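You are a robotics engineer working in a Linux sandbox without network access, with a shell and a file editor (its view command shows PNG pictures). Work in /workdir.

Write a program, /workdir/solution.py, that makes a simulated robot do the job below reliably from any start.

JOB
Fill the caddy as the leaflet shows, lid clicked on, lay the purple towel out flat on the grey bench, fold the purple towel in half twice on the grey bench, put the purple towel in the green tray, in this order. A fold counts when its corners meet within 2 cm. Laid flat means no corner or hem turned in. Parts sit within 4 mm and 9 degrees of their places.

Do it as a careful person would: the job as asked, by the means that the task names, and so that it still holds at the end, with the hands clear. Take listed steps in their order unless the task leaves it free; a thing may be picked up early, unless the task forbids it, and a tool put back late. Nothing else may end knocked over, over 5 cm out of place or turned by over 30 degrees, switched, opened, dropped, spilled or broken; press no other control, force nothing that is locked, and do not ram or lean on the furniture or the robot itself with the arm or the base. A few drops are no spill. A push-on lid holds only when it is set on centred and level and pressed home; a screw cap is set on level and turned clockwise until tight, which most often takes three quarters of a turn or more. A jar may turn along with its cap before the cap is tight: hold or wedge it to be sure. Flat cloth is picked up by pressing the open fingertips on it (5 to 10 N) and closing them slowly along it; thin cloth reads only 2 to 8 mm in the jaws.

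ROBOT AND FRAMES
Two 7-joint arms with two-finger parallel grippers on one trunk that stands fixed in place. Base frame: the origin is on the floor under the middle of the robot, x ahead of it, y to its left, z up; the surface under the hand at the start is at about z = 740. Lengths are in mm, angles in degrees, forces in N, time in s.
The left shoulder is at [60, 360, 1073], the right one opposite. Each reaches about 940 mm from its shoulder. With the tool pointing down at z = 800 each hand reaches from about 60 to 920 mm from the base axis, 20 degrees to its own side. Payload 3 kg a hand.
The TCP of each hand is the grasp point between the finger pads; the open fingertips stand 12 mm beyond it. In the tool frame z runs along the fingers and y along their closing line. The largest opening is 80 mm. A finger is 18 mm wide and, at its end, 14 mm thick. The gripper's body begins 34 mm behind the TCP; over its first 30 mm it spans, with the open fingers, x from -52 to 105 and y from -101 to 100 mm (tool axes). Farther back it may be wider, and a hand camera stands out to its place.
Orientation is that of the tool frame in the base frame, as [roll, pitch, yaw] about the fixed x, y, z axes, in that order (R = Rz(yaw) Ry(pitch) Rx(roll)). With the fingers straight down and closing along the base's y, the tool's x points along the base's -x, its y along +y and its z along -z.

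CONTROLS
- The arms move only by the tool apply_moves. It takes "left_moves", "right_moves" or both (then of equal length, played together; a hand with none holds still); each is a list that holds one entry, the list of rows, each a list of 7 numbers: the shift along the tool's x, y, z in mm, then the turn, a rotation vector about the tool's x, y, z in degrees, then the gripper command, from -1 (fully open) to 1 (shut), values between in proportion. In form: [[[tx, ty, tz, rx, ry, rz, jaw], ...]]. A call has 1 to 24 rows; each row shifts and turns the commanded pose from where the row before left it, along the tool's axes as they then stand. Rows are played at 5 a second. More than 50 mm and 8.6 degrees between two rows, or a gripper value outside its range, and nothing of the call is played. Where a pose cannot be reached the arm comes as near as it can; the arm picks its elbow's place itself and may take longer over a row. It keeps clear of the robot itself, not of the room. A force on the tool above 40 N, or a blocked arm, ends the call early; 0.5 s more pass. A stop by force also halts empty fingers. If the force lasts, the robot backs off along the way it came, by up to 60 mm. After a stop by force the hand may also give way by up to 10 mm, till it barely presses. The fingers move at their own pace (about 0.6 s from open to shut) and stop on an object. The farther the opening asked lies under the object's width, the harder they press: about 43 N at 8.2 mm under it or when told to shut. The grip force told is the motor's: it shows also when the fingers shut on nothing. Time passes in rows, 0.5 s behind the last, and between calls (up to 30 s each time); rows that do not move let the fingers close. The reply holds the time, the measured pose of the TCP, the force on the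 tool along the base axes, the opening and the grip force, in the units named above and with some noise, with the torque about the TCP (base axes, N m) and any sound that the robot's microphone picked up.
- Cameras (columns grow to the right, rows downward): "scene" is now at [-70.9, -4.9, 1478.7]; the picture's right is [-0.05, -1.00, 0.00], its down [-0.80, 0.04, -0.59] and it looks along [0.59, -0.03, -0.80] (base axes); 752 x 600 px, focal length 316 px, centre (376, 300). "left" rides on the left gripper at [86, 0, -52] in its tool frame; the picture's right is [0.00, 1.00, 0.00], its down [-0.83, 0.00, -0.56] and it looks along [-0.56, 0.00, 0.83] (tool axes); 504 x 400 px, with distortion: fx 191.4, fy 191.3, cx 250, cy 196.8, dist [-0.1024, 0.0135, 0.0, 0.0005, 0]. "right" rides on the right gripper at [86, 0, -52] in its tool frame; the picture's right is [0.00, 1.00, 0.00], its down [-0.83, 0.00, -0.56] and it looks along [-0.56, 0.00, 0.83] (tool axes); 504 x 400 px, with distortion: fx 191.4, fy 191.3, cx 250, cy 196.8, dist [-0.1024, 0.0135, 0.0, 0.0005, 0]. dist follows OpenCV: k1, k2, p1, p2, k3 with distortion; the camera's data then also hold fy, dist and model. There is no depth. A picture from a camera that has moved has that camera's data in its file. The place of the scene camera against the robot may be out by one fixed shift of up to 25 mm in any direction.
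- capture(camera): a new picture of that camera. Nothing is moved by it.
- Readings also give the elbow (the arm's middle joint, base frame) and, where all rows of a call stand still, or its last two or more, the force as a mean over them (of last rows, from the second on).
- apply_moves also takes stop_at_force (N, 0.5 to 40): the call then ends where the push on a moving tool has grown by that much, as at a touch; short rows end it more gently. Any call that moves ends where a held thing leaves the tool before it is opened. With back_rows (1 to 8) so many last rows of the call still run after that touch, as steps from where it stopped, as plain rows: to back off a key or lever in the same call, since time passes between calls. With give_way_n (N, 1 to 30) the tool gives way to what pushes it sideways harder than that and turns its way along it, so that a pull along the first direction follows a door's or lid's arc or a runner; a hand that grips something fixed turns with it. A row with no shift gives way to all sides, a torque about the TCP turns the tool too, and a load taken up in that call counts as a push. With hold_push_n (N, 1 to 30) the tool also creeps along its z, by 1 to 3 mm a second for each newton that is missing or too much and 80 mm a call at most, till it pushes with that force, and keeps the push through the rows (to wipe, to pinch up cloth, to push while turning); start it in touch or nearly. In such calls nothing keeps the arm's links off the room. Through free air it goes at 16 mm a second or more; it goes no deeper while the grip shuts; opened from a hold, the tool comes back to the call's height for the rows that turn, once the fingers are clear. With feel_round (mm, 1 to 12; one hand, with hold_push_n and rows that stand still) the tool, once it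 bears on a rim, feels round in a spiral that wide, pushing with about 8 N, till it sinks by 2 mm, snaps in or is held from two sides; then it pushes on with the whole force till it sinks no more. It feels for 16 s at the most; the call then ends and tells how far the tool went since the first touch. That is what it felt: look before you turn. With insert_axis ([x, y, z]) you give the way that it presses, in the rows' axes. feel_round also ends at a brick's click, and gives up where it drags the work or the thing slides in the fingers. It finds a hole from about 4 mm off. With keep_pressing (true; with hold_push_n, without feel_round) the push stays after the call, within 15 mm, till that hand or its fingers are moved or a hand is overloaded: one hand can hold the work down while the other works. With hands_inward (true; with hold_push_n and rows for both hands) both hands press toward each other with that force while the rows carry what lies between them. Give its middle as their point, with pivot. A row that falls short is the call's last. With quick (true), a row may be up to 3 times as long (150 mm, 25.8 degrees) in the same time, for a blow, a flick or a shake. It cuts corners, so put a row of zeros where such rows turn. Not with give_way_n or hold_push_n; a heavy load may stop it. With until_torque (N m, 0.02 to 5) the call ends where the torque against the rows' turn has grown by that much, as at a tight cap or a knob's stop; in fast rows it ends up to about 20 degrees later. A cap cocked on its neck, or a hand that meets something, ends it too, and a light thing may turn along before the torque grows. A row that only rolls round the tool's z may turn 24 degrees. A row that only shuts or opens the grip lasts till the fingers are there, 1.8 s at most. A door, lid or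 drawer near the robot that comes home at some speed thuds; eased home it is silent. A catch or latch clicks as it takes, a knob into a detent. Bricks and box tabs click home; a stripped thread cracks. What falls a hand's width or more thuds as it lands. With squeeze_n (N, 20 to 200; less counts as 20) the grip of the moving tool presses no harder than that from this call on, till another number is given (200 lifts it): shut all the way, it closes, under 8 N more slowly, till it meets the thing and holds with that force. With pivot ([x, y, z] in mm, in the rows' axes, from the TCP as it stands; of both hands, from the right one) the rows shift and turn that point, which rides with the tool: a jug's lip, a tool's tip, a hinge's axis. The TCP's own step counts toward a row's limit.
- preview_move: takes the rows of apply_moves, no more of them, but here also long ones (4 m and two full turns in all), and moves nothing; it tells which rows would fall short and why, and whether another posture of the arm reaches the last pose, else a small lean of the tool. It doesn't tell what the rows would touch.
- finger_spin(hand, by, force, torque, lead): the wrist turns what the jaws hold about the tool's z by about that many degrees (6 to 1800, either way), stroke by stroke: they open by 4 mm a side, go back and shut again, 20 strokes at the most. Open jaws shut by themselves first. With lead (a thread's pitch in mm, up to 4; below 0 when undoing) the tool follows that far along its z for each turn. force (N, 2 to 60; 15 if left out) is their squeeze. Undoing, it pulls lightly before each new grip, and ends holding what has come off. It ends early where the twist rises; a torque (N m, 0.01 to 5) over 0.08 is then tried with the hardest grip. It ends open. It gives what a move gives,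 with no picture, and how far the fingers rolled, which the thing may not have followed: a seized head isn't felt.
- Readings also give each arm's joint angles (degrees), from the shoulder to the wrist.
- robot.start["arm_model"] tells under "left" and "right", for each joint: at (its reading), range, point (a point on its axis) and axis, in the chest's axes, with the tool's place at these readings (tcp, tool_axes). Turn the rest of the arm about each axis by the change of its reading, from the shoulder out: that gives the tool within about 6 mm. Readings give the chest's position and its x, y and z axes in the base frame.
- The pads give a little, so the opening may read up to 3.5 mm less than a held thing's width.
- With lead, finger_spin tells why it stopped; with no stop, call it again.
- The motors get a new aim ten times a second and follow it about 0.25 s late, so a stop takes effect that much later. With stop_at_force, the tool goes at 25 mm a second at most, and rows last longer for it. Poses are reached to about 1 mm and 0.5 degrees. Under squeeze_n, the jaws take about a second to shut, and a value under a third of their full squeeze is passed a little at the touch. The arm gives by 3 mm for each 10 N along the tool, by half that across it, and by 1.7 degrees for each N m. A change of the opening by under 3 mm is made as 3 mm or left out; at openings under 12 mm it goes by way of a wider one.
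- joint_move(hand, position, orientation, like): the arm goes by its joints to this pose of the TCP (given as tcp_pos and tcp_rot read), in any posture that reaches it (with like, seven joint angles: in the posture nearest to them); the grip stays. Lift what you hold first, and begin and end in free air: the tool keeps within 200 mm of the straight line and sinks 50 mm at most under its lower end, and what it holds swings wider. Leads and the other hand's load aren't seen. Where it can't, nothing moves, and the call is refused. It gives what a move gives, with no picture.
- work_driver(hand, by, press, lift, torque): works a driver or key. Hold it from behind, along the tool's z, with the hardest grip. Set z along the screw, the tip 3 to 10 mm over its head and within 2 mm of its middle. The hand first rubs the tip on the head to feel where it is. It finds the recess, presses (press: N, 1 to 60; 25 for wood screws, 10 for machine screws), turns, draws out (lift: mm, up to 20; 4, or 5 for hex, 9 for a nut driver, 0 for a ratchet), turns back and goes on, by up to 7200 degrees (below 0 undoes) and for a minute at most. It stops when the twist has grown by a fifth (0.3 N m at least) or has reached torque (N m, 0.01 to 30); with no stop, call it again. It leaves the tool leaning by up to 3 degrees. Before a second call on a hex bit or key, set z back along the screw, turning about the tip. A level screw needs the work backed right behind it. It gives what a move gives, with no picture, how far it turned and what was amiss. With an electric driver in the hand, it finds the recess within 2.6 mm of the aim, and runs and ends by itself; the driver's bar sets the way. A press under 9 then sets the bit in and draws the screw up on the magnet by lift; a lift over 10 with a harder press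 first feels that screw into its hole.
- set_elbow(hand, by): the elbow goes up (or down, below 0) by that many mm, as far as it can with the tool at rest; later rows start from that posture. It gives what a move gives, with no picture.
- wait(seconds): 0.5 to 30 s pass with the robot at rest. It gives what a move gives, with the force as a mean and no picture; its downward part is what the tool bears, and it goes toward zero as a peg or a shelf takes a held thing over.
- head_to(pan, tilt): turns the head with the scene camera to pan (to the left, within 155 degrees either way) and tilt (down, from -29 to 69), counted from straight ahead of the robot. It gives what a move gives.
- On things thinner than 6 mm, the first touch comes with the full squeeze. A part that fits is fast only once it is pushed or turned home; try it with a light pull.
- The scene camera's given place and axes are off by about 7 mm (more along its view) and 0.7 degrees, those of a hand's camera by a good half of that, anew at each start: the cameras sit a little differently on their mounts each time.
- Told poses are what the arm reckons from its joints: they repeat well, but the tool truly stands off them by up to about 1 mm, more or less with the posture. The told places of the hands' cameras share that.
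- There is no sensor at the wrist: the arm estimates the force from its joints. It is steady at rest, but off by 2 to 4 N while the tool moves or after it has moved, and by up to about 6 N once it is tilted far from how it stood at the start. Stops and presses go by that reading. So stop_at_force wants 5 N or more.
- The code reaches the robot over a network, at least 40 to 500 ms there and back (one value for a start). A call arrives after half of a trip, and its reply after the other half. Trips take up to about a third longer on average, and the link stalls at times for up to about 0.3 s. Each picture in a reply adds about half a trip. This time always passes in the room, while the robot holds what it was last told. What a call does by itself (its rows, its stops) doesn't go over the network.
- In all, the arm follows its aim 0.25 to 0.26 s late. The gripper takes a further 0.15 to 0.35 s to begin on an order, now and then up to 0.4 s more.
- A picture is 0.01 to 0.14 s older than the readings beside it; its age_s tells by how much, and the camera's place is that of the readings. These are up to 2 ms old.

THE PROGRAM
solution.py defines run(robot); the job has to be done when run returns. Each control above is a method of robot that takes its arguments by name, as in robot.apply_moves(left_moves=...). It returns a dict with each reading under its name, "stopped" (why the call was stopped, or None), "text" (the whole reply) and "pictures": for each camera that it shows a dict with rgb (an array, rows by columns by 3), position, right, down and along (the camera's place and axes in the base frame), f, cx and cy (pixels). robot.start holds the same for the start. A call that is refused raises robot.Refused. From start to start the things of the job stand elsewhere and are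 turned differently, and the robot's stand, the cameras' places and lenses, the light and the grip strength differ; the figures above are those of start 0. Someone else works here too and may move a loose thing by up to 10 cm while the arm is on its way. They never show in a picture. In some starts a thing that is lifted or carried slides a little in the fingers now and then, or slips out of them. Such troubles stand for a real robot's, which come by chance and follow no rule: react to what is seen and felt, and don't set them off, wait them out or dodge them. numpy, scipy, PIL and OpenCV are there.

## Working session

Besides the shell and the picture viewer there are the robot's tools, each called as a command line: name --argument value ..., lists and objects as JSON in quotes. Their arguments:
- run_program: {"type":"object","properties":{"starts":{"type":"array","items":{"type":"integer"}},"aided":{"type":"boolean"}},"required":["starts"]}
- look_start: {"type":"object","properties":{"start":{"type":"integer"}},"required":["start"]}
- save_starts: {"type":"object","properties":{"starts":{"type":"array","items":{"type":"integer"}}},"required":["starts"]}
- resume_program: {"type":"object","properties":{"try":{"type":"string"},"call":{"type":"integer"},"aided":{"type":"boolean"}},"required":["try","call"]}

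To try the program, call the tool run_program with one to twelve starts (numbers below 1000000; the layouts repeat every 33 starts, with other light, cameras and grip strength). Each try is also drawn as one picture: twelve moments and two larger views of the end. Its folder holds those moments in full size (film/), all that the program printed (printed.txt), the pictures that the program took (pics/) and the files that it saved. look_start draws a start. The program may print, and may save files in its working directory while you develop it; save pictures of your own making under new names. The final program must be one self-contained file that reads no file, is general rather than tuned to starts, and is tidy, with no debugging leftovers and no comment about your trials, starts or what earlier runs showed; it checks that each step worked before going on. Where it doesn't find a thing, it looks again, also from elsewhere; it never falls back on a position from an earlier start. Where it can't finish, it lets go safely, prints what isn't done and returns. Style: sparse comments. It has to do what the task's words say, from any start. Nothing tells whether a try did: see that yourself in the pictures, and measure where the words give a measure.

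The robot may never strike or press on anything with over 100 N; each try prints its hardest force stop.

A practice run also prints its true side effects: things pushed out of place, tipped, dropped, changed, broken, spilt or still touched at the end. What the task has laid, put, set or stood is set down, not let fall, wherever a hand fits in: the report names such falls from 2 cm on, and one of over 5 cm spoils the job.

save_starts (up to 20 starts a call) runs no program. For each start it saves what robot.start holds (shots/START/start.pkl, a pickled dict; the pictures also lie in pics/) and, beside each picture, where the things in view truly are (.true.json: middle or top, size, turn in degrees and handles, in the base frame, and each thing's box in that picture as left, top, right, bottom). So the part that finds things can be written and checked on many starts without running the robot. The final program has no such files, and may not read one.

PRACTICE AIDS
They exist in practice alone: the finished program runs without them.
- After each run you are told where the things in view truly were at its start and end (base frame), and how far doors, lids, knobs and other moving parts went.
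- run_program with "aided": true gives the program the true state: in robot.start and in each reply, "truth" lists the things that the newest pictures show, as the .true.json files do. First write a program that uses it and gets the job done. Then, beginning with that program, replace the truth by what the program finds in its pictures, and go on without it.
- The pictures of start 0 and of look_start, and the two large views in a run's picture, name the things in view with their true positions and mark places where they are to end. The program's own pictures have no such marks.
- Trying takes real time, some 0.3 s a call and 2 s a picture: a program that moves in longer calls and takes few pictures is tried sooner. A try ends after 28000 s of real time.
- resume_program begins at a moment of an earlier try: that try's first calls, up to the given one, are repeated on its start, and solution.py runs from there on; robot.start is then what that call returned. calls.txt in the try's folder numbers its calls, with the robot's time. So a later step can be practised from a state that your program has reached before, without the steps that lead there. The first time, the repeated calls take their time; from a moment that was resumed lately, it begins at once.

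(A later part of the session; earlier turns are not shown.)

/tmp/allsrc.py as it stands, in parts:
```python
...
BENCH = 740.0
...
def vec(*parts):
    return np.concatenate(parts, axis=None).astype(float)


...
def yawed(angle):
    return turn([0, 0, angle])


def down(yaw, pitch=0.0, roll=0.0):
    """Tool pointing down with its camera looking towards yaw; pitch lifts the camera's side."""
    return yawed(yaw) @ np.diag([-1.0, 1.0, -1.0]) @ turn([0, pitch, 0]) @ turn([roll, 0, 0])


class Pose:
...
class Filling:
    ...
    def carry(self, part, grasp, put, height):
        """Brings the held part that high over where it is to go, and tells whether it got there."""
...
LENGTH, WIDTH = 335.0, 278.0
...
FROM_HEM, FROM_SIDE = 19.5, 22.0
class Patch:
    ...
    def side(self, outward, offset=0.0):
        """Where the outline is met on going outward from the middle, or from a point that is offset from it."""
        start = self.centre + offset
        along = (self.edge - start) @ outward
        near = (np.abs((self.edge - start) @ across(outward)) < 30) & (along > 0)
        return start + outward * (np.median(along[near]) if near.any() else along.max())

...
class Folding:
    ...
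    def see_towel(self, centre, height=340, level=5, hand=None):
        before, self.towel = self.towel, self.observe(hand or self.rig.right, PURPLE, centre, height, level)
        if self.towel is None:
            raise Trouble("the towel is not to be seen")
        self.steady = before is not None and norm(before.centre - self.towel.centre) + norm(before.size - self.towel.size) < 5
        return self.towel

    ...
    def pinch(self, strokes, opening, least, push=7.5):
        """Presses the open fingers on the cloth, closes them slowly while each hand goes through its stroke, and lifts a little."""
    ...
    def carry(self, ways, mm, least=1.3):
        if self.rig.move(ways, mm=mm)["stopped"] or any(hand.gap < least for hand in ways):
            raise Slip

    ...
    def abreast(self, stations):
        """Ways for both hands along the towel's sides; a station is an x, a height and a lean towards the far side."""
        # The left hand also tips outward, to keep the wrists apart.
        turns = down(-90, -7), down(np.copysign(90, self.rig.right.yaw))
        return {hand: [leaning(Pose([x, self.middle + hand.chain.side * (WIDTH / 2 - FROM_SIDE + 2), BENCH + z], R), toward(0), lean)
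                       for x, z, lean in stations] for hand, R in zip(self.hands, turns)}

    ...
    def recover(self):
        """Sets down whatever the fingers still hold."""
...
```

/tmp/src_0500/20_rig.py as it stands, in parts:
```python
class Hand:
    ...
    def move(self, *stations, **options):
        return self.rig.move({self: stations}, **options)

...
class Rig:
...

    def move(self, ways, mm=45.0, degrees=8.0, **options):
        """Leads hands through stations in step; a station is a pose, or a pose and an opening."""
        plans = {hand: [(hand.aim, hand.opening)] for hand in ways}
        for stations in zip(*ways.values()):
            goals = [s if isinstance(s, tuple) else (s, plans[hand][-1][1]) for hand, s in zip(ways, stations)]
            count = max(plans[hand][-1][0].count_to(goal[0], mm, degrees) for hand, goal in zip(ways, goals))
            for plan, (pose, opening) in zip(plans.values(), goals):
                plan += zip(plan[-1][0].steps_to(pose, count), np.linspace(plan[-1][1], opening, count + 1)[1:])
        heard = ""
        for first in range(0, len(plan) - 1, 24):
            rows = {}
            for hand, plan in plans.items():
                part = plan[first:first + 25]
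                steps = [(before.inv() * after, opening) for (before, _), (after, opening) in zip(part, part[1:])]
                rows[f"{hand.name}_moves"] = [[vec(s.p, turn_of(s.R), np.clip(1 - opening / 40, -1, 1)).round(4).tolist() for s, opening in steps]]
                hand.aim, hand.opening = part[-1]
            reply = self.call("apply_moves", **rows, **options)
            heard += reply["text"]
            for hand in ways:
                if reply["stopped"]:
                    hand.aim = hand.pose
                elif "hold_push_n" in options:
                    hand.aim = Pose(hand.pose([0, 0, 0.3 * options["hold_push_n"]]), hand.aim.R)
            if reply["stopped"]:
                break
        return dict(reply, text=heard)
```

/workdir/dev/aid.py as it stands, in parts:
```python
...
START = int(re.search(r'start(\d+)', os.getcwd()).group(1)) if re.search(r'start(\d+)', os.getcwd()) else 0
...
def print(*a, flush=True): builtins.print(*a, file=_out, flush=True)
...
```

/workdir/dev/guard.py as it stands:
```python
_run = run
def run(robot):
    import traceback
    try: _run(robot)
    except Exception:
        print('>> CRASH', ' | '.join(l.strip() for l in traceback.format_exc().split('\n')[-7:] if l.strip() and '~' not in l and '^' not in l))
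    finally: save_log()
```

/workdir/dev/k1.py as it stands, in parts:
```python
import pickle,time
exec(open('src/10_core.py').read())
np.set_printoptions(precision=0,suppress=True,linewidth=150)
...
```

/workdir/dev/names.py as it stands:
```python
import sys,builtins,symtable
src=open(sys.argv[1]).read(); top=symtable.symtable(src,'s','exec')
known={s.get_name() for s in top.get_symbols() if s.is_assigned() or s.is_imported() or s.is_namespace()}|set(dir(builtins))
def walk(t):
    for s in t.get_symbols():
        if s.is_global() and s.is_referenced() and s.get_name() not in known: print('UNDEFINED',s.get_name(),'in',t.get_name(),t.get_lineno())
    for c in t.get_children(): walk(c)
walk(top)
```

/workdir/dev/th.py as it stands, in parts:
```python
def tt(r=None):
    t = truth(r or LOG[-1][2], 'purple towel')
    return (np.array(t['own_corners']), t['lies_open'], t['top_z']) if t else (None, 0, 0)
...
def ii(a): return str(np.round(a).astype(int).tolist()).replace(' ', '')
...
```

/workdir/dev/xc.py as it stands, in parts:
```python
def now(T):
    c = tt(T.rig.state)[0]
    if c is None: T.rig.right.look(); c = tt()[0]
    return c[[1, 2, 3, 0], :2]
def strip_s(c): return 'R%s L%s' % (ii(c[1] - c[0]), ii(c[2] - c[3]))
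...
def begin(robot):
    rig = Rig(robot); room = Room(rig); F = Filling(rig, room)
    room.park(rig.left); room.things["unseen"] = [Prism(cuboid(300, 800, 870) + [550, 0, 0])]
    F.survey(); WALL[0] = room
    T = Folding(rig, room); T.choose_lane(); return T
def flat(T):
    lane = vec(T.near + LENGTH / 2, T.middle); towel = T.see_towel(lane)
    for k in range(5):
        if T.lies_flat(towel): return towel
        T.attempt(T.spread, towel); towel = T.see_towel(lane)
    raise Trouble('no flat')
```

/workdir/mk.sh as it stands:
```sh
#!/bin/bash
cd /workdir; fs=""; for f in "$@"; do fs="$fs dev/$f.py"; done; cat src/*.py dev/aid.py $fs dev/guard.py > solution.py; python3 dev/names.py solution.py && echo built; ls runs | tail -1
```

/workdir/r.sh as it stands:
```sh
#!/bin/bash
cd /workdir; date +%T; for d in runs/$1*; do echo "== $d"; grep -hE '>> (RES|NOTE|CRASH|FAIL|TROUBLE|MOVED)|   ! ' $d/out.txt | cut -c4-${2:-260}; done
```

```bash
cd /workdir; python3 - <<'E'
def sub(f,a,b):
    s=open(f).read(); assert s.count(a)==1,(f,a,s.count(a)); open(f,'w').write(s.replace(a,b))
sub('src/20_rig.py' if 'def move(self, ways' in open('src/20_rig.py').read() else 'src/10_core.py','''            heard += reply["text"]
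''','''            heard += reply["text"]
            if "out of reach" in reply["text"]:
                reply = dict(reply, stopped="out of reach")
''')
E
grep -h 'FLAT' runs/04[6-9]*/out.txt runs/05*/out.txt | sed -e 's/>> SEE #[0-9]* //' | awk '!s[$0]++' | cut -c1-130 | tail -32
```

```text
[340,278] y-1 b6 a0.99 | FLAT [[306,135,3],[303,-143,3],[-34,-133,3],[-31,138,3]] near 290 1.0 7.0
[339,279] y0 b6 a0.99 | FLAT [[306,141,4],[304,-137,5],[-31,-140,3],[-31,132,3]] near 285 1.0 7.0
[337,276] y1 b7 a0.97 | FLAT [[306,141,4],[304,-137,5],[-31,-140,3],[-31,132,3]] near 285 1.0 7.0
[340,278] y-3 b8 a1.00 | FLAT [[310,125,3],[298,-151,3],[-36,-133,3],[-27,138,3]] near 285 1.0 7.0
[337,276] y-3 b7 a0.98 | FLAT [[310,125,3],[298,-151,3],[-36,-133,3],[-27,138,3]] near 285 1.0 7.0
[339,279] y-1 b7 a1.00 | FLAT [[322,139,6],[316,-139,4],[-20,-133,3],[-14,141,3]] near 288 1.0 8.0
[340,279] y1 b9 a1.00 | FLAT [[320,142,3],[321,-137,3],[-15,-140,4],[-17,129,3]] near 288 1.0 6.0
[338,279] y2 b7 a1.00 | FLAT [[304,144,3],[307,-134,3],[-26,-139,3],[-33,129,3]] near 288 1.0 7.0
[335,277] y2 b8 a0.98 | FLAT [[304,144,3],[307,-134,3],[-26,-139,3],[-33,129,3]] near 288 1.0 7.0
[338,280] y-2 b5 a1.00 | FLAT [[322,126,3],[308,-152,3],[-27,-133,5],[-14,137,6]] near 288 1.0 7.0
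[335,277] y-2 b5 a0.98 | FLAT [[322,126,3],[308,-152,3],[-27,-133,5],[-14,137,6]] near 288 1.0 7.0
[338,281] y2 b8 a0.99 | FLAT [[311,147,4],[317,-131,4],[-19,-141,3],[-26,131,3]] near 295 1.0 7.0
[327,282] y5 b20 a0.93 | FLAT [[305,144,4],[305,-135,4],[11,-157,3],[-26,119,3]] near 295 0.98 24.0
[339,278] y-0 b7 a1.00 | FLAT [[320,143,4],[317,-136,4],[-19,-128,3],[-16,143,3]] near 295 1.0 8.0
[339,279] y2 b7 a1.00 | FLAT [[316,147,3],[321,-130,3],[-15,-136,3],[-21,135,3]] near 295 1.0 7.0
[324,280] y2 b22 a0.93 | FLAT [[312,135,3],[295,-141,3],[-1,-149,3],[-18,128,3]] near 295 0.97 19.0
[339,279] y1 b7 a1.00 | FLAT [[314,149,3],[315,-127,3],[-21,-130,3],[-22,143,3]] near 295 1.0 8.0
[339,279] y1 b6 a1.00 | FLAT [[319,141,3],[316,-137,3],[-18,-135,3],[-20,135,3]] near 295 1.0 7.0
[338,279] y-4 b9 a0.99 | FLAT [[327,119,3],[304,-160,3],[-26,-127,3],[-12,139,3]] near 295 1.0 9.0
[339,280] y0 b7 a1.00 | FLAT [[315,144,6],[318,-133,3],[-18,-135,3],[-20,137,3]] near 293 1.0 7.0
[339,279] y-1 b6 a1.00 | FLAT [[320,134,4],[314,-145,3],[-21,-134,3],[-16,137,3]] near 293 1.0 7.0
[339,279] y-0 b6 a0.99 | FLAT [[317,139,3],[312,-141,3],[-25,-136,3],[-21,134,3]] near 293 1.0 8.0
[339,281] y-1 b7 a1.00 | FLAT [[314,136,4],[304,-142,5],[-31,-135,3],[-23,137,3]] near 290 1.0 7.0
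[339,279] y-1 b6 a1.00 | FLAT [[312,140,6],[306,-138,3],[-29,-129,3],[-23,143,3]] near 293 1.0 8.0
[339,280] y0 b7 a1.00 | FLAT [[301,142,4],[306,-135,5],[-29,-133,3],[-32,140,3]] near 287 0.99 9.0
[338,280] y1 b7 a0.99 | FLAT [[306,146,4],[311,-131,5],[-26,-141,3],[-30,131,3]] near 284 1.0 7.0
[339,279] y1 b5 a1.00 | FLAT [[314,145,4],[315,-133,5],[-23,-134,3],[-23,138,3]] near 288 1.0 8.0
[338,278] y3 b9 a0.99 | FLAT [[306,150,5],[321,-128,3],[-15,-144,3],[-29,123,3]] near 296 1.0 7.0
[339,278] y1 b6 a0.99 | FLAT [[315,143,4],[316,-133,5],[-20,-134,3],[-21,137,3]] near 291 1.0 8.0
[340,280] y0 b10 a0.99 | FLAT [[314,142,4],[311,-136,4],[-24,-138,3],[-23,131,3]] near 294 0.99 6.0
[339,278] y0 b7 a0.99 | FLAT [[313,140,7],[315,-136,3],[-21,-133,3],[-21,137,3]] near 296 0.99 7.0
[340,279] y4 b7 a1.00 | FLAT [[300,156,4],[314,-122,4],[-22,-140,3],[-37,131,3]] near 291 1.0 7.0
```

```bash
cd /workdir; cat > dev/x5.py <<'E'
PATHS = dict(base=[(15, 168, 15), (60, 140, 15), (160, 62, 22), (180, 26, 22)],
             steep=[(2, 165, 15), (8, 145, 15), (30, 120, 15), (80, 76, 18), (138, 26, 22)],
             mid=[(2, 165, 15), (8, 145, 15), (35, 120, 15), (100, 76, 18), (170, 26, 22)])
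def fold1(T, towel, e=(-9.5, -9.5), phi=0, path='base', o=45, keep=0):
    ahead, strokes = towel.axes[:, 0], {}
    for hand, shift in zip(T.hands, e):
        outward = hand.chain.side * towel.axes[:, 1]
        hems = [towel.side(sense * ahead, 95 * outward) for sense in (1, -1)]
        point = towel.side(outward) - FROM_SIDE * outward + ((np.mean(hems, axis=0) - towel.centre) @ ahead + shift) * ahead
        strokes[hand] = [Pose(vec(point, BENCH + 19), down(towel.yaw - 90 - phi))] * 2
    T.pinch(strokes, o, 3.0); x = T.near + 25; P = PATHS[path]
    def ab(st): return {h: [Pose(p.p, yawed(-keep * phi) @ p.R) for p in w] for h, w in T.abreast([(x + a, z, l) for a, z, l in st]).items()}
    T.carry(ab([(LENGTH / 2 - 25, 190, 0), (0, 190, 15)]), 20); c = tt(T.rig.state)[0]
    s = 'hang %s' % (c is not None and '%s z%s Ax%d' % (strip_s(c[[1, 2, 3, 0], :2]), ii(c[[1, 2, 3, 0], 2] - 740), c[1, 0] - x))
    T.carry(ab(P), 15); c = now(T); s += ' held %s Ax%d' % (strip_s(c), c[0, 0] - x)
    T.rig.move({hand: [(hand.aim, opening) for opening in (13, 21, 30, 30, 30)] for hand in T.hands})
    a = P[-1][0]; T.rig.move(ab([(a + 35, 28, 22), (a + 40, 75, 22), (a + 25, 150, 10)]), mm=12)
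    return s
def run(robot):
    T = begin(robot); half = vec(T.near + 120, T.middle)
    for var in VARS[START]:
        towel = flat(T)
        try: s = fold1(T, towel, **var)
        except Slip: T.recover(); continue
        towel = T.see_towel(half, 260, 8)
        print('>> RES', str(var).replace("'", '').replace(' ', ''), s, 'END', strip_s(now(T)), 'top %d' % (tt()[2] - 740), ii(towel.size))
E
cat > dev/vars.py <<'E'
VARS = {34: [dict(phi=12, path='steep'), dict(phi=24, path='mid'), dict(phi=-12, path='steep'), dict(phi=12, path='base', keep=1)],
        43: [dict(phi=20, path='base'), dict(phi=12, path='mid'), dict(phi=20, path='steep', keep=1), dict(phi=0, path='steep')]}
E
./mk.sh vars th xc x5
```

```text
built
052_start43
```

run_program --starts '[34,43]' --aided true

```text
start 34: the program ran to its end; ended at 398 s after 193 calls; force stops 0; side effects: none; picture: runs/053_start34/film.png
truly, at the start (base frame, mm): hand cream jar middle [460.0, -186.0, 765.0], turned -140.0 degrees; nail oil bottle middle [390.0, -272.0, 781.0], turned 7.0 degrees; sanding block middle [296.0, -214.0, 760.0], turned -22.0 degrees; nail file middle [316.0, -275.0, 805.0], turned -90.0 degrees; cuticle stick middle [317.0, -312.0, 805.0], turned -90.0 degrees; dotting pen middle [318.0, -352.0, 806.0], turned -90.0 degrees; dusting brush middle [474.0, -287.0, 787.0], turned 163.0 degrees; cream jar lid middle [388.0, -213.0, 754.0], turned -90.0 degrees; purple towel middle [444.0, 48.0, 754.0], its own corners [[460.0, 60.0, 743.0], [557.0, -28.0, 746.0], [390.0, -109.0, 743.0], [325.0, 146.0, 743.0]], 48% lying open; grey bench top [648.0, 52.0, 740.0], turned -90.0 degrees; green tray top [421.0, 373.0, 744.0], turned -103.0 degrees;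 wooden caddy middle [558.0, -253.0, 762.0], turned -90.0 degrees; caddy work board middle [453.0, -253.0, 755.0], turned -90.0 degrees; caddy leaflet middle [795.0, 15.0, 873.0], turned -105.0 degrees; green tray middle [421.0, 373.0, 749.0], turned -103.0 degrees; pink t-shirt middle [762.0, 486.0, 775.0], its own corners (two of the hem, then the upper outer ends) [[786.0, 426.0, 741.0], [739.0, 476.0, 741.0], [772.0, 593.0, 741.0], [800.0, 510.0, 741.0]], the middle of its top edge [783.0, 502.0, 817.0], 17% lying open
truly, at the end (base frame, mm): hand cream jar middle [460.0, -186.0, 765.0], turned -140.0 degrees; nail oil bottle middle [390.0, -272.0, 781.0], turned 7.0 degrees; sanding block middle [296.0, -214.0, 760.0], turned -22.0 degrees; nail file middle [316.0, -275.0, 805.0], turned -90.0 degrees; cuticle stick middle [317.0, -312.0, 805.0], turned -90.0 degrees; dotting pen middle [318.0, -352.0, 806.0], turned -90.0 degrees; dusting brush middle [474.0, -287.0, 787.0], turned 163.0 degrees; cream jar lid middle [388.0, -213.0, 754.0], turned -90.0 degrees; purple towel middle [439.0, 43.0, 743.0], its own corners [[567.0, 186.0, 743.0], [575.0, -90.0, 743.0], [275.0, -98.0, 743.0], [269.0, 172.0, 744.0]], 95% lying open; grey bench top [648.0, 52.0, 740.0], turned -90.0 degrees; green tray top [421.0, 373.0, 744.0], turned -103.0 degrees; green tray middle [421.0, 373.0, 749.0], turned -103.0 degrees; caddy leaflet middle [795.0, 15.0, 873.0], turned -105.0 degrees; wooden caddy middle [558.0, -253.0, 762.0], turned -90.0 degrees; caddy work board middle [453.0, -253.0, 755.0], turned -90.0 degrees; pink t-shirt middle [762.0, 486.0, 775.0], its own corners (two of the hem, then the upper outer ends) [[786.0, 426.0, 741.0], [739.0, 476.0, 741.0],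 [772.0, 593.0, 741.0], [800.0, 510.0, 741.0]], the middle of its top edge [783.0, 502.0, 817.0], 17% lying open

start 43: the program ran to its end; ended at 295 s after 139 calls; force stops 0; side effects: none; picture: runs/053_start43/film.png
truly, at the start (base frame, mm): hand cream jar middle [453.0, -173.0, 765.0], turned -90.0 degrees; nail oil bottle middle [477.0, -251.0, 781.0], turned 44.0 degrees; sanding block middle [292.0, -179.0, 760.0], turned 28.0 degrees; nail file middle [316.0, -275.0, 805.0], turned -90.0 degrees; cuticle stick middle [317.0, -312.0, 805.0], turned -90.0 degrees; dotting pen middle [318.0, -352.0, 806.0], turned -90.0 degrees; dusting brush middle [403.0, -303.0, 787.0], turned -35.0 degrees; cream jar lid middle [388.0, -213.0, 754.0], turned -90.0 degrees; purple towel middle [444.0, 48.0, 754.0], its own corners [[460.0, 60.0, 743.0], [557.0, -28.0, 746.0], [390.0, -109.0, 743.0], [325.0, 146.0, 743.0]], 48% lying open; grey bench top [648.0, 52.0, 740.0], turned -90.0 degrees; green tray top [469.0, 380.0, 744.0], turned -99.0 degrees; wooden caddy middle [558.0, -253.0, 762.0], turned -90.0 degrees; caddy work board middle [453.0, -253.0, 755.0], turned -90.0 degrees; caddy leaflet middle [796.0, -27.0, 873.0], turned -106.0 degrees
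truly, at the end (base frame, mm): hand cream jar middle [453.0, -173.0, 765.0], turned -90.0 degrees; nail oil bottle middle [477.0, -251.0, 781.0], turned 44.0 degrees; sanding block middle [292.0, -179.0, 760.0], turned 28.0 degrees; nail file middle [316.0, -275.0, 805.0], turned -90.0 degrees; cuticle stick middle [317.0, -312.0, 805.0], turned -90.0 degrees; dotting pen middle [318.0, -352.0, 806.0], turned -90.0 degrees; dusting brush middle [403.0, -303.0, 787.0], turned -35.0 degrees; cream jar lid middle [388.0, -213.0, 754.0], turned -90.0 degrees; purple towel middle [432.0, 59.0, 751.0], its own corners [[562.0, -33.0, 750.0], [553.0, 4.0, 743.0], [429.0, 198.0, 745.0], [383.0, 121.0, 753.0]], 41% lying open; grey bench top [648.0, 52.0, 740.0], turned -90.0 degrees; green tray top [469.0, 380.0, 744.0], turned -99.0 degrees; green tray middle [469.0, 380.0, 749.0], turned -99.0 degrees; caddy leaflet middle [796.0, -27.0, 873.0], turned -106.0 degrees; wooden caddy middle [558.0, -253.0, 762.0], turned -90.0 degrees; caddy work board middle [453.0, -253.0, 755.0], turned -90.0 degrees; pink t-shirt middle [762.0, 486.0, 775.0], its own corners (two of the hem, then the upper outer ends) [[786.0, 426.0, 741.0], [739.0, 476.0, 741.0], [772.0, 593.0, 741.0], [800.0, 510.0, 741.0]], the middle of its top edge [783.0, 502.0, 817.0], 17% lying open
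```

```bash
cd /workdir; ./r.sh 053
```

```text
05:48:23
== runs/053_start34
RES {phi:12,path:steep} hang R[-6,-15] L[-1,-14] z[23,46,43,23] Ax0 held R[2,-12] L[0,-15] Ax-2 END R[3,-13] L[-1,-15] top 24 [166,291]
RES {phi:24,path:mid} hang R[4,-29] L[-16,-32] z[27,57,46,26] Ax-25 held R[16,-28] L[9,-29] Ax18 END R[16,-28] L[9,-29] top 21 [171,302]
FAIL spread shake_out pinch Slip() [2.7, 30.2]
FAIL spread shake_out Slip() [2.7, 30.2]
FAIL spread Slip() [2.7, 30.2]
FAIL spread shake_out pinch Slip() [2.7, 45.2]
FAIL spread shake_out Slip() [2.7, 45.2]
FAIL spread Slip() [2.7, 45.2]
CRASH File "solution.py", line 1834, in run | towel = flat(T) | File "solution.py", line 1812, in flat | raise Trouble('no flat') | <run_path>.Trouble: no flat
== runs/053_start43
RES {phi:20,path:base} hang R[-9,-28] L[-22,-27] z[24,55,47,27] Ax-6 held R[22,-24] L[9,-27] Ax29 END R[23,-24] L[8,-27] top 22 [174,299]
FAIL spread shake_out pinch Slip() [2.5, 29.7]
FAIL spread shake_out Slip() [2.5, 29.7]
FAIL spread Slip() [2.5, 29.7]
! stopped in row 3 (right hand): the held thing left the tool
FAIL spread shake_out pinch Slip() [45.1, 0.0]
FAIL spread shake_out Slip() [45.1, 0.0]
FAIL spread Slip() [45.1, 0.0]
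CRASH File "solution.py", line 1834, in run | towel = flat(T) | File "solution.py", line 1812, in flat | raise Trouble('no flat') | <run_path>.Trouble: no flat
```

```bash
cd /workdir; ls; wc -l src/*.py; cat mk.sh; cat dev/vars.py
```

```text
__pycache__
dev
mk.sh
pics
r.sh
res.sh
runs
shots
solution.py
src
start0
sum.py
tab.py
truth.pkl
  223 src/10_core.py
  106 src/20_rig.py
  202 src/30_view.py
  182 src/40_room.py
   57 src/45_search.py
   75 src/50_parts.py
  494 src/60_filling.py
  325 src/70_towel.py
   28 src/80_job.py
 1692 total
#!/bin/bash
cd /workdir; fs=""; for f in "$@"; do fs="$fs dev/$f.py"; done; cat src/*.py dev/aid.py $fs dev/guard.py > solution.py; python3 dev/names.py solution.py && echo built; ls runs | tail -1
VARS = {34: [dict(phi=12, path='steep'), dict(phi=24, path='mid'), dict(phi=-12, path='steep'), dict(phi=12, path='base', keep=1)],
        43: [dict(phi=20, path='base'), dict(phi=12, path='mid'), dict(phi=20, path='steep', keep=1), dict(phi=0, path='steep')]}
```

```bash
cd /workdir; cat src/70_towel.py
```

```text
# ---------------------------------------------------------------- the towel

LENGTH, WIDTH = 335.0, 278.0
PURPLE, GREEN = (268, 22, 0.17), (140, 32, 0.11)
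FROM_HEM, FROM_SIDE = 19.5, 22.0


class Patch:
    """The outline of something flat, anticlockwise and in steps of 2 mm, with the smallest box round it."""

    def __init__(self, view, blob, z):
        self.view, self.z = view, z
        edge = view.on_level(outline(blob), z)
        edge = ndimage.gaussian_filter1d(edge, 1.0, axis=0, mode="wrap")
        edge = edge if cv2.contourArea(edge.astype(np.float32), True) > 0 else edge[::-1]
        edge = np.vstack([edge, edge[:1]])
        run = vec(0, np.cumsum(np.linalg.norm(np.diff(edge, axis=0), axis=1)))
        self.edge = np.stack([np.interp(np.arange(0, run[-1], 2), run, axis) for axis in edge.T], 1)
        self.frame(wrap(cv2.minAreaRect(self.edge.astype(np.float32))[2], 90))

    def frame(self, yaw):
        self.yaw, self.axes = yaw, yawed(yaw)[:2, :2]
        local = self.edge @ self.axes
        self.low, self.high = np.percentile(local, 2, axis=0), np.percentile(local, 98, axis=0)
        self.size, self.centre = self.high - self.low, self.axes @ (self.low + self.high) / 2
        return self

    def side(self, outward, offset=0.0):
        """Where the outline is met on going outward from the middle, or from a point that is offset from it."""
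        start = self.centre + offset
        along = (self.edge - start) @ outward
        near = (np.abs((self.edge - start) @ across(outward)) < 30) & (along > 0)
        return start + outward * (np.median(along[near]) if near.any() else along.max())

    def ledge(self, outward, offset):
        """How wide a band of a lower layer shows along this side; it lies in the upper one's shade."""
        start = self.centre + offset
        near = (np.abs((self.edge - start) @ across(outward)) < 25) & ((self.edge - start) @ outward > 0)
        if not near.any():
            return 0.0
        insets = np.arange(1, 36, 0.5)
        points = ndimage.uniform_filter1d(self.edge, 15, axis=0, mode="wrap")[near, None] - insets[:, None] * outward
        light = np.log(self.view.sample(self.view.rgb, self.view.pixels(np.dstack([points, np.full(points.shape[:2], self.z)]))).mean((0, 2)))
        rise = light[8:] - light[:-8]
        return float(insets[rise.argmax() + 4]) if rise.max() > 0.06 and rise.argmax() > 0 else 0.0

    def bluntness(self):
        """How far the outline stays away from the corners of its box."""
        local = self.edge @ self.axes
        return max(np.linalg.norm(local - corner, axis=1).min() for corner in itertools.product(*zip(self.low, self.high)))

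    def corners(self):
        """For each square corner: how far along the outline it lies, its point, and the heading that halves it."""
        ahead, behind = (np.roll(self.edge, k, 0) - self.edge for k in (-16, 16))
        angles = np.degrees(np.arctan2(behind[:, 1], behind[:, 0]) - np.arctan2(ahead[:, 1], ahead[:, 0])) % 360
        found = []
        for i in np.flatnonzero((angles == ndimage.minimum_filter1d(angles, 31, mode="wrap")) & (np.abs(angles - 90) < 35)):
            arms = [self.edge.take(i + sense * np.arange(4, 22), 0, mode="wrap") for sense in (1, -1)]
            ways = [unit(arm[-6:].mean(0) - arm[:6].mean(0)) for arm in arms]
            if abs(ways[0] @ ways[1]) < 0.6:
                normals = np.array([across(way) for way in ways])
                point = np.linalg.solve(normals, [arm.mean(0) @ normal for arm, normal in zip(arms, normals)])
                if norm(point - self.edge[i]) < 10:
                    found.append((2.0 * i, point, heading(ways[0] + ways[1])))
        return found

    def near_corners(self):
        """The left and the right corner of a short hem that lies open towards the robot, or None."""
        pairs = []
        for (start, left, left_inward), (end, right, right_inward) in itertools.permutations(self.corners(), 2):
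            excess, askew = (end - start) % (2 * len(self.edge)) - WIDTH, wrap(heading(left - right) - 90)
            if abs(excess) < 30 and norm(left - right) > 180 and abs(askew) < 60:
                pairs.append((abs(excess) + abs(askew) / 3, (left, left_inward), (right, right_inward)))
        return min(pairs, key=lambda pair: pair[0])[1:] if pairs else None


def leaning(pose, way, lean):
    """The pose with the hand's body tipped towards a way, so that the fingers point back."""
    return Pose(pose.p, turn(vec(lean * across(way), 0)) @ pose.R)


class Folding:
    """Spreads the towel beside the board, folds it twice and draws it into the tray."""

    def __init__(self, rig, room):
        self.rig, self.room, self.hands = rig, room, (rig.left, rig.right)
        board = room.floors["board"].hull
        self.near, self.board_edge = board[:, 0].min() + 5, board[:, 1].max()
        self.middle = self.board_edge + 18 + WIDTH / 2
        self.towel = self.tray = None
        self.steady = False

    def choose_lane(self):
        """Between the board and the tray, and not too near the right shoulder."""
        spare = self.see_tray().edge[:, 1].min() - self.board_edge - WIDTH
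        wish = max(30, self.rig.right.chain.shoulder[1] + 150 - self.board_edge)
        self.middle = self.board_edge + max(8, min(wish, spare - 36)) + WIDTH / 2

    # -------- looking

    def observe(self, hand, colour, centre, height, level):
        """The outline of the largest thing of a colour, looking again until the whole of it shows."""
        self.room.park(self.hands[hand is self.rig.left])
        for step in ((0, 0), (0, 0), (0, 120), (100, -60), (0, 0)):
            eye = vec(centre + step, BENCH + height)
            view = self.room.look_from(hand, [eye_at(eye, down(yaw, 20)) for yaw in (0, -25 * hand.chain.side)])
            for blob in blobs(view.coloured(*colour), 1500)[:1]:
                patch = Patch(view, blob, BENCH + level)
                around = patch.centre + 1.06 * (patch.edge - patch.centre)
                if view.shows(np.c_[around, np.full(len(around), BENCH + level)]).all():
                    return patch
                centre = patch.centre
            height = min(height + 60, 440)
        return None

    def see_towel(self, centre, height=340, level=5, hand=None):
        before, self.towel = self.towel, self.observe(hand or self.rig.right, PURPLE, centre, height, level)
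        if self.towel is None:
            raise Trouble("the towel is not to be seen")
        self.steady = before is not None and norm(before.centre - self.towel.centre) + norm(before.size - self.towel.size) < 5
        return self.towel

    def see_tray(self):
        centre = self.tray.centre if self.tray else vec(self.near + 165, self.middle + 330)
        for height in (330, 420):
            tray = self.observe(self.rig.left, GREEN, centre, height, 17)
            if tray and np.abs(np.sort(tray.size) - [210, 250]).max() < 18:
                self.tray = tray
                return tray
        raise Trouble("the tray is not to be seen")

    def unmoved(self, hand):
        """Whether the towel's edge still runs past this hand where it was seen."""
        view, edge = hand.look(), self.towel.edge
        normals = np.array([unit(across(step)) for step in np.roll(edge, -4, 0) - np.roll(edge, 4, 0)])
        close = np.linalg.norm(edge - view.tool.p[:2], axis=1) < 85
        for inset in (10, -14):
            points = np.c_[edge + inset * normals, np.full(len(edge), BENCH + 6)][close]
            points = points[view.shows(points)]
            if len(points) > 10 and abs(view.sample(view.coloured(*PURPLE), view.pixels(points)[None]).mean() - (inset > 0)) > 0.4:
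                return False
        return True

    # -------- holding

    @staticmethod
    def above(hand, pose, height):
        """A pose that much higher, and far enough from the shoulder for the elbow's range."""
        away = pose.p[:2] - hand.chain.shoulder[:2]
        return pose.shifted(vec(unit(away) * max(0, 340 - norm(away)), height))

    def pinch(self, strokes, opening, least, push=7.5):
        """Presses the open fingers on the cloth, closes them slowly while each hand goes through its stroke, and lifts a little."""
        for hand in self.hands:
            if hand not in strokes:
                self.room.park(hand)
        for hand, (first, last) in reversed(strokes.items()):
            hand.jaws(opening)
            self.room.travel(hand, self.above(hand, first, 80), [first.shifted(20 * UP), first, last])
        if not (self.steady or all(self.unmoved(hand) for hand in strokes)):
            raise Slip
        self.rig.move({hand: [first.shifted(20 * UP), first] for hand, (first, _) in strokes.items()}, mm=25)
        shares = vec(np.zeros(4), np.linspace(0, 1, int(opening / 3.3))[1:], 1, 1)
        ways = {hand: [(first.nudged(share * first.offset_to(last)).shifted(0.1 * (i % 2) * first.R[:, 0]), opening * (1 - share))
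                       for i, share in enumerate(shares)] for hand, (first, last) in strokes.items()}
        if self.rig.move(ways, hold_push_n=push)["stopped"]:
            self.rig.move({hand: [(hand.aim, 0)] * 3 for hand in strokes})
        self.carry({hand: [hand.aim.at_height(BENCH + 48)] for hand in strokes}, 15, least)

    @staticmethod
    def scoop(edge, inward, depth, opening, leans, level, gap):
        """A stroke in which one finger pins the cloth that far in, while the other sweeps its edge up against it."""
        upright = Pose(vec(edge + depth * inward, BENCH + level), down(wrap(heading(across(inward)), 180)))
        side = np.sign(upright.R[:2, 1] @ inward)
        return [leaning(upright, inward, -lean) * Pose([0, -side * width / 2, -TIP]) for lean, width in zip(leans, (opening, gap))]

    def carry(self, ways, mm, least=1.3):
        if self.rig.move(ways, mm=mm)["stopped"] or any(hand.gap < least for hand in ways):
            raise Slip

    def let_go(self, hands, opening):
        self.rig.move({hand: [(hand.aim, opening)] * 3 + [self.above(hand, hand.aim, 70)] for hand in hands}, mm=25)

    def abreast(self, stations):
        """Ways for both hands along the towel's sides; a station is an x, a height and a lean towards the far side."""
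        # The left hand also tips outward, to keep the wrists apart.
        turns = down(-90, -7), down(np.copysign(90, self.rig.right.yaw))
        return {hand: [leaning(Pose([x, self.middle + hand.chain.side * (WIDTH / 2 - FROM_SIDE + 2), BENCH + z], R), toward(0), lean)
                       for x, z, lean in stations] for hand, R in zip(self.hands, turns)}

    def trail(self, hand):
        """Lays the towel down by the one corner that is held, so that its hems come into view."""
        side = hand.chain.side
        way = [(330, -30, 1160), (300, -15, 1110), (35, 115, BENCH + 22)]
        hand.move(*[Pose([self.near + x, self.middle + side * y, z], down(-60 * side)) for x, y, z in way], mm=25)
        self.let_go([hand], 45)

    def recover(self):
        """Sets down whatever the fingers still hold."""
        holding = [hand for hand in self.hands if hand.opening == 0 and hand.gap > 1.3]
        for hand in self.hands:
            if hand not in holding:
                hand.move((self.above(hand, hand.aim, 40), 45))
                self.room.park(hand)
        if len(holding) == 1 and holding[0].aim.p[2] > BENCH + 130:
            self.trail(holding[0])
        elif holding:
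            self.rig.move({hand: [hand.aim.at_height(BENCH + 30)] for hand in holding}, mm=20)
            self.let_go(holding, 45)

    def attempt(self, step, *things):
        try:
            step(*things)
            return True
        except Slip:
            self.recover()
            return False

    # -------- the steps

    def lies_flat(self, towel):
        return np.abs(towel.size - [LENGTH + 2, WIDTH + 1]).max() < 10 and towel.bluntness() < 18 and area(towel.edge) > 0.95 * LENGTH * WIDTH

    def spread(self, towel):
        """Hangs the towel by its near corners and drapes it on the bench from the far side."""
        corners = towel.near_corners()
        if corners is None:
            return self.shake_out(towel)
        strokes = {}
        for hand, (point, inward) in zip(self.hands, corners):
            ahead = inward + 45 * hand.chain.side
            along = ahead - 90 * hand.chain.side
            strokes[hand] = [Pose(vec(point + FROM_HEM * toward(ahead) + FROM_SIDE * toward(along), BENCH + 19), down(along))] * 2
        for push in (4.5, 3.5, 5.5, 2.5) if abs(towel.size[0] - LENGTH / 2) < 25 else (7.5,):
            self.pinch(strokes, 40, 3.0, push)
            if max(hand.gap for hand in self.hands) < 5.4:
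                break
            self.rig.move({hand: [hand.aim.at_height(BENCH + 21)] + [(hand.aim.at_height(BENCH + 21), 40)] * 3 for hand in self.hands}, mm=15)
            self.steady = True
        else:
            raise Slip
        x = self.near + 50
        self.carry(self.abreast([(x + 130, 355, 0), (x + 322, 355, 0)]), 32)
        self.carry(self.abreast([(x + 305, 310, 0), (x + 250, 287, 0), (x, 45, 20)]), 20)
        self.rig.move({hand: [(hand.aim, 60)] * 3 for hand in self.hands})
        self.rig.move(self.abreast([(x - 7, 32, 15), (x - 52, 25, 15)]), mm=15)
        self.rig.move({hand: [self.above(hand, hand.aim, 70)] for hand in self.hands}, mm=25)

    def shake_out(self, towel):
        """Where no hem lies open: draws the towel out by one corner, or by its nearest point."""
        tip = towel.edge[towel.edge[:, 0].argmin()]
        _, point, inward = min(towel.corners(), key=lambda corner: corner[1][0], default=(0, tip, heading(towel.centre - tip)))
        hand = self.hands[int(point[1] < towel.centre[1])]
        self.pinch({hand: [Pose(vec(point + 30 * toward(inward), BENCH + 19), down(wrap(inward + 90, 180)))] * 2}, 40, 3.0)
        self.trail(hand)

    def fold_across(self, towel, shifts):
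        """Lifts the towel by the middle of its sides, lays the two hanging halves down on each other and smooths the fold."""
        ahead, strokes = towel.axes[:, 0], {}
        for hand, shift in zip(self.hands, shifts):
            outward = hand.chain.side * towel.axes[:, 1]
            hems = [towel.side(sense * ahead, 95 * outward) for sense in (1, -1)]
            point = towel.side(outward) - FROM_SIDE * outward + ((np.mean(hems, axis=0) - towel.centre) @ ahead + shift) * ahead
            strokes[hand] = [Pose(vec(point, BENCH + 19), down(towel.yaw - 90))] * 2
        self.pinch(strokes, 45, 3.0)
        x = self.near + 25
        self.carry(self.abreast([(self.near + LENGTH / 2, 190, 0), (x, 190, 15)]), 20)
        self.carry(self.abreast([(x + 15, 168, 15), (x + 60, 140, 15), (x + 160, 62, 22), (x + 180, 26, 22)]), 15)
        self.rig.move({hand: [(hand.aim, opening) for opening in (13, 21, 30, 30, 30)] for hand in self.hands})
        self.rig.move(self.abreast([(x + 215, 28, 22), (x + 220, 75, 22), (x + 205, 150, 10)]), mm=12)

    def lay_and_fold(self):
        """Spreads the towel until it lies flat and folds it, and does both again while the hems do not meet well."""
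        lane, half = vec(self.near + LENGTH / 2, self.middle), vec(self.near + 120, self.middle)
        # The near half comes to lie on top, where it has the shorter way.
        towel, shifts, folds = self.see_towel(lane), np.full(2, -8.3), 0
        for _ in range(16):
            if not self.lies_flat(towel):
                self.attempt(self.spread, towel)
            elif self.attempt(self.fold_across, towel, shifts):
                towel, folds = self.see_towel(half, 260, 8), folds + 1
                ledges = np.array([towel.ledge(-towel.axes[:, 0], 100 * hand.chain.side * towel.axes[:, 1]) for hand in self.hands])
                miss = np.hypot(ledges.max() + 2.5, towel.ledge(towel.axes[:, 1], -45 * towel.axes[:, 0]) + 5)
                halved = np.all(np.abs(towel.size - [LENGTH / 2 + 3, WIDTH + 6]) < 11) and towel.bluntness() < 20
                if halved and (miss < 15.5 and ledges[1] > 0 or miss < 19 and folds >= 3):
                    return towel
                shifts += 1.5 * (ledges > 15) - 1.5 * (ledges == 0)
                continue
            towel = self.see_towel(lane)
        raise Trouble("the towel could not be laid flat and folded")

    def fold_along(self, towel):
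        """Carries the left end of the strip over to the right one."""
        hand, way = self.rig.right, -towel.axes[:, 1]
        end = towel.side(-way) - 4 * towel.axes[:, 0]
        self.pinch({hand: self.scoop(end, way, 30, 38, (6, 12), 12, 5)}, 38, 3.9)
        stations = [(70, 90, 0), (WIDTH / 2, 110, 5), (228, 90, 10), (253, 56, 12)]
        self.carry({hand: [leaning(Pose(vec(end + on * (way - 0.008 * towel.axes[:, 0]), BENCH + z), down(towel.yaw)), way, lean) for on, z, lean in stations]}, 20)
        hand.move(*[(hand.aim, 35)] * 3, hand.aim.shifted(vec(25 * way, 20)), hand.aim.shifted(vec(25 * way, 80)), mm=15)

    def draw_in(self, towel, tray):
        """Takes the pack by its second fold and draws it over the tray's rim."""
        hand, way, inward = self.rig.left, towel.axes[:, 1], tray.axes[:, 1]
        self.pinch({hand: self.scoop(towel.side(way), -way, 38, 52, (10, 25), 22, 10)}, 52, 6.5, 10)
        rim = tray.size[1] / 2
        stations = [(-rim, 60)] * bool((tray.centre - hand.aim.p[:2]) @ inward > rim) + [(0, 60), (48, 42)]
        self.carry({hand: [hand.aim.at_height(BENCH + 60)] + [Pose(vec(tray.centre + on * inward, BENCH + z), down(tray.yaw)) for on, z in stations]}, 18)
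        self.let_go([hand], 40)

    def run(self):
        self.choose_lane()
        towel = self.lay_and_fold()
        for _ in range(4):
            self.attempt(self.fold_along, towel)
            towel = self.see_towel(towel.centre - [0, 60], 260, 12)
            if towel.size[1] < WIDTH - 30:
                break
        for _ in range(3):
            self.attempt(self.draw_in, towel, self.see_tray())
            towel = self.see_towel(self.tray.centre, 300, 14, self.rig.left)
            if np.all(np.abs((towel.edge - self.tray.centre) @ self.tray.axes) < self.tray.size / 2):
                return
        raise Trouble("the towel does not lie in the tray")
```

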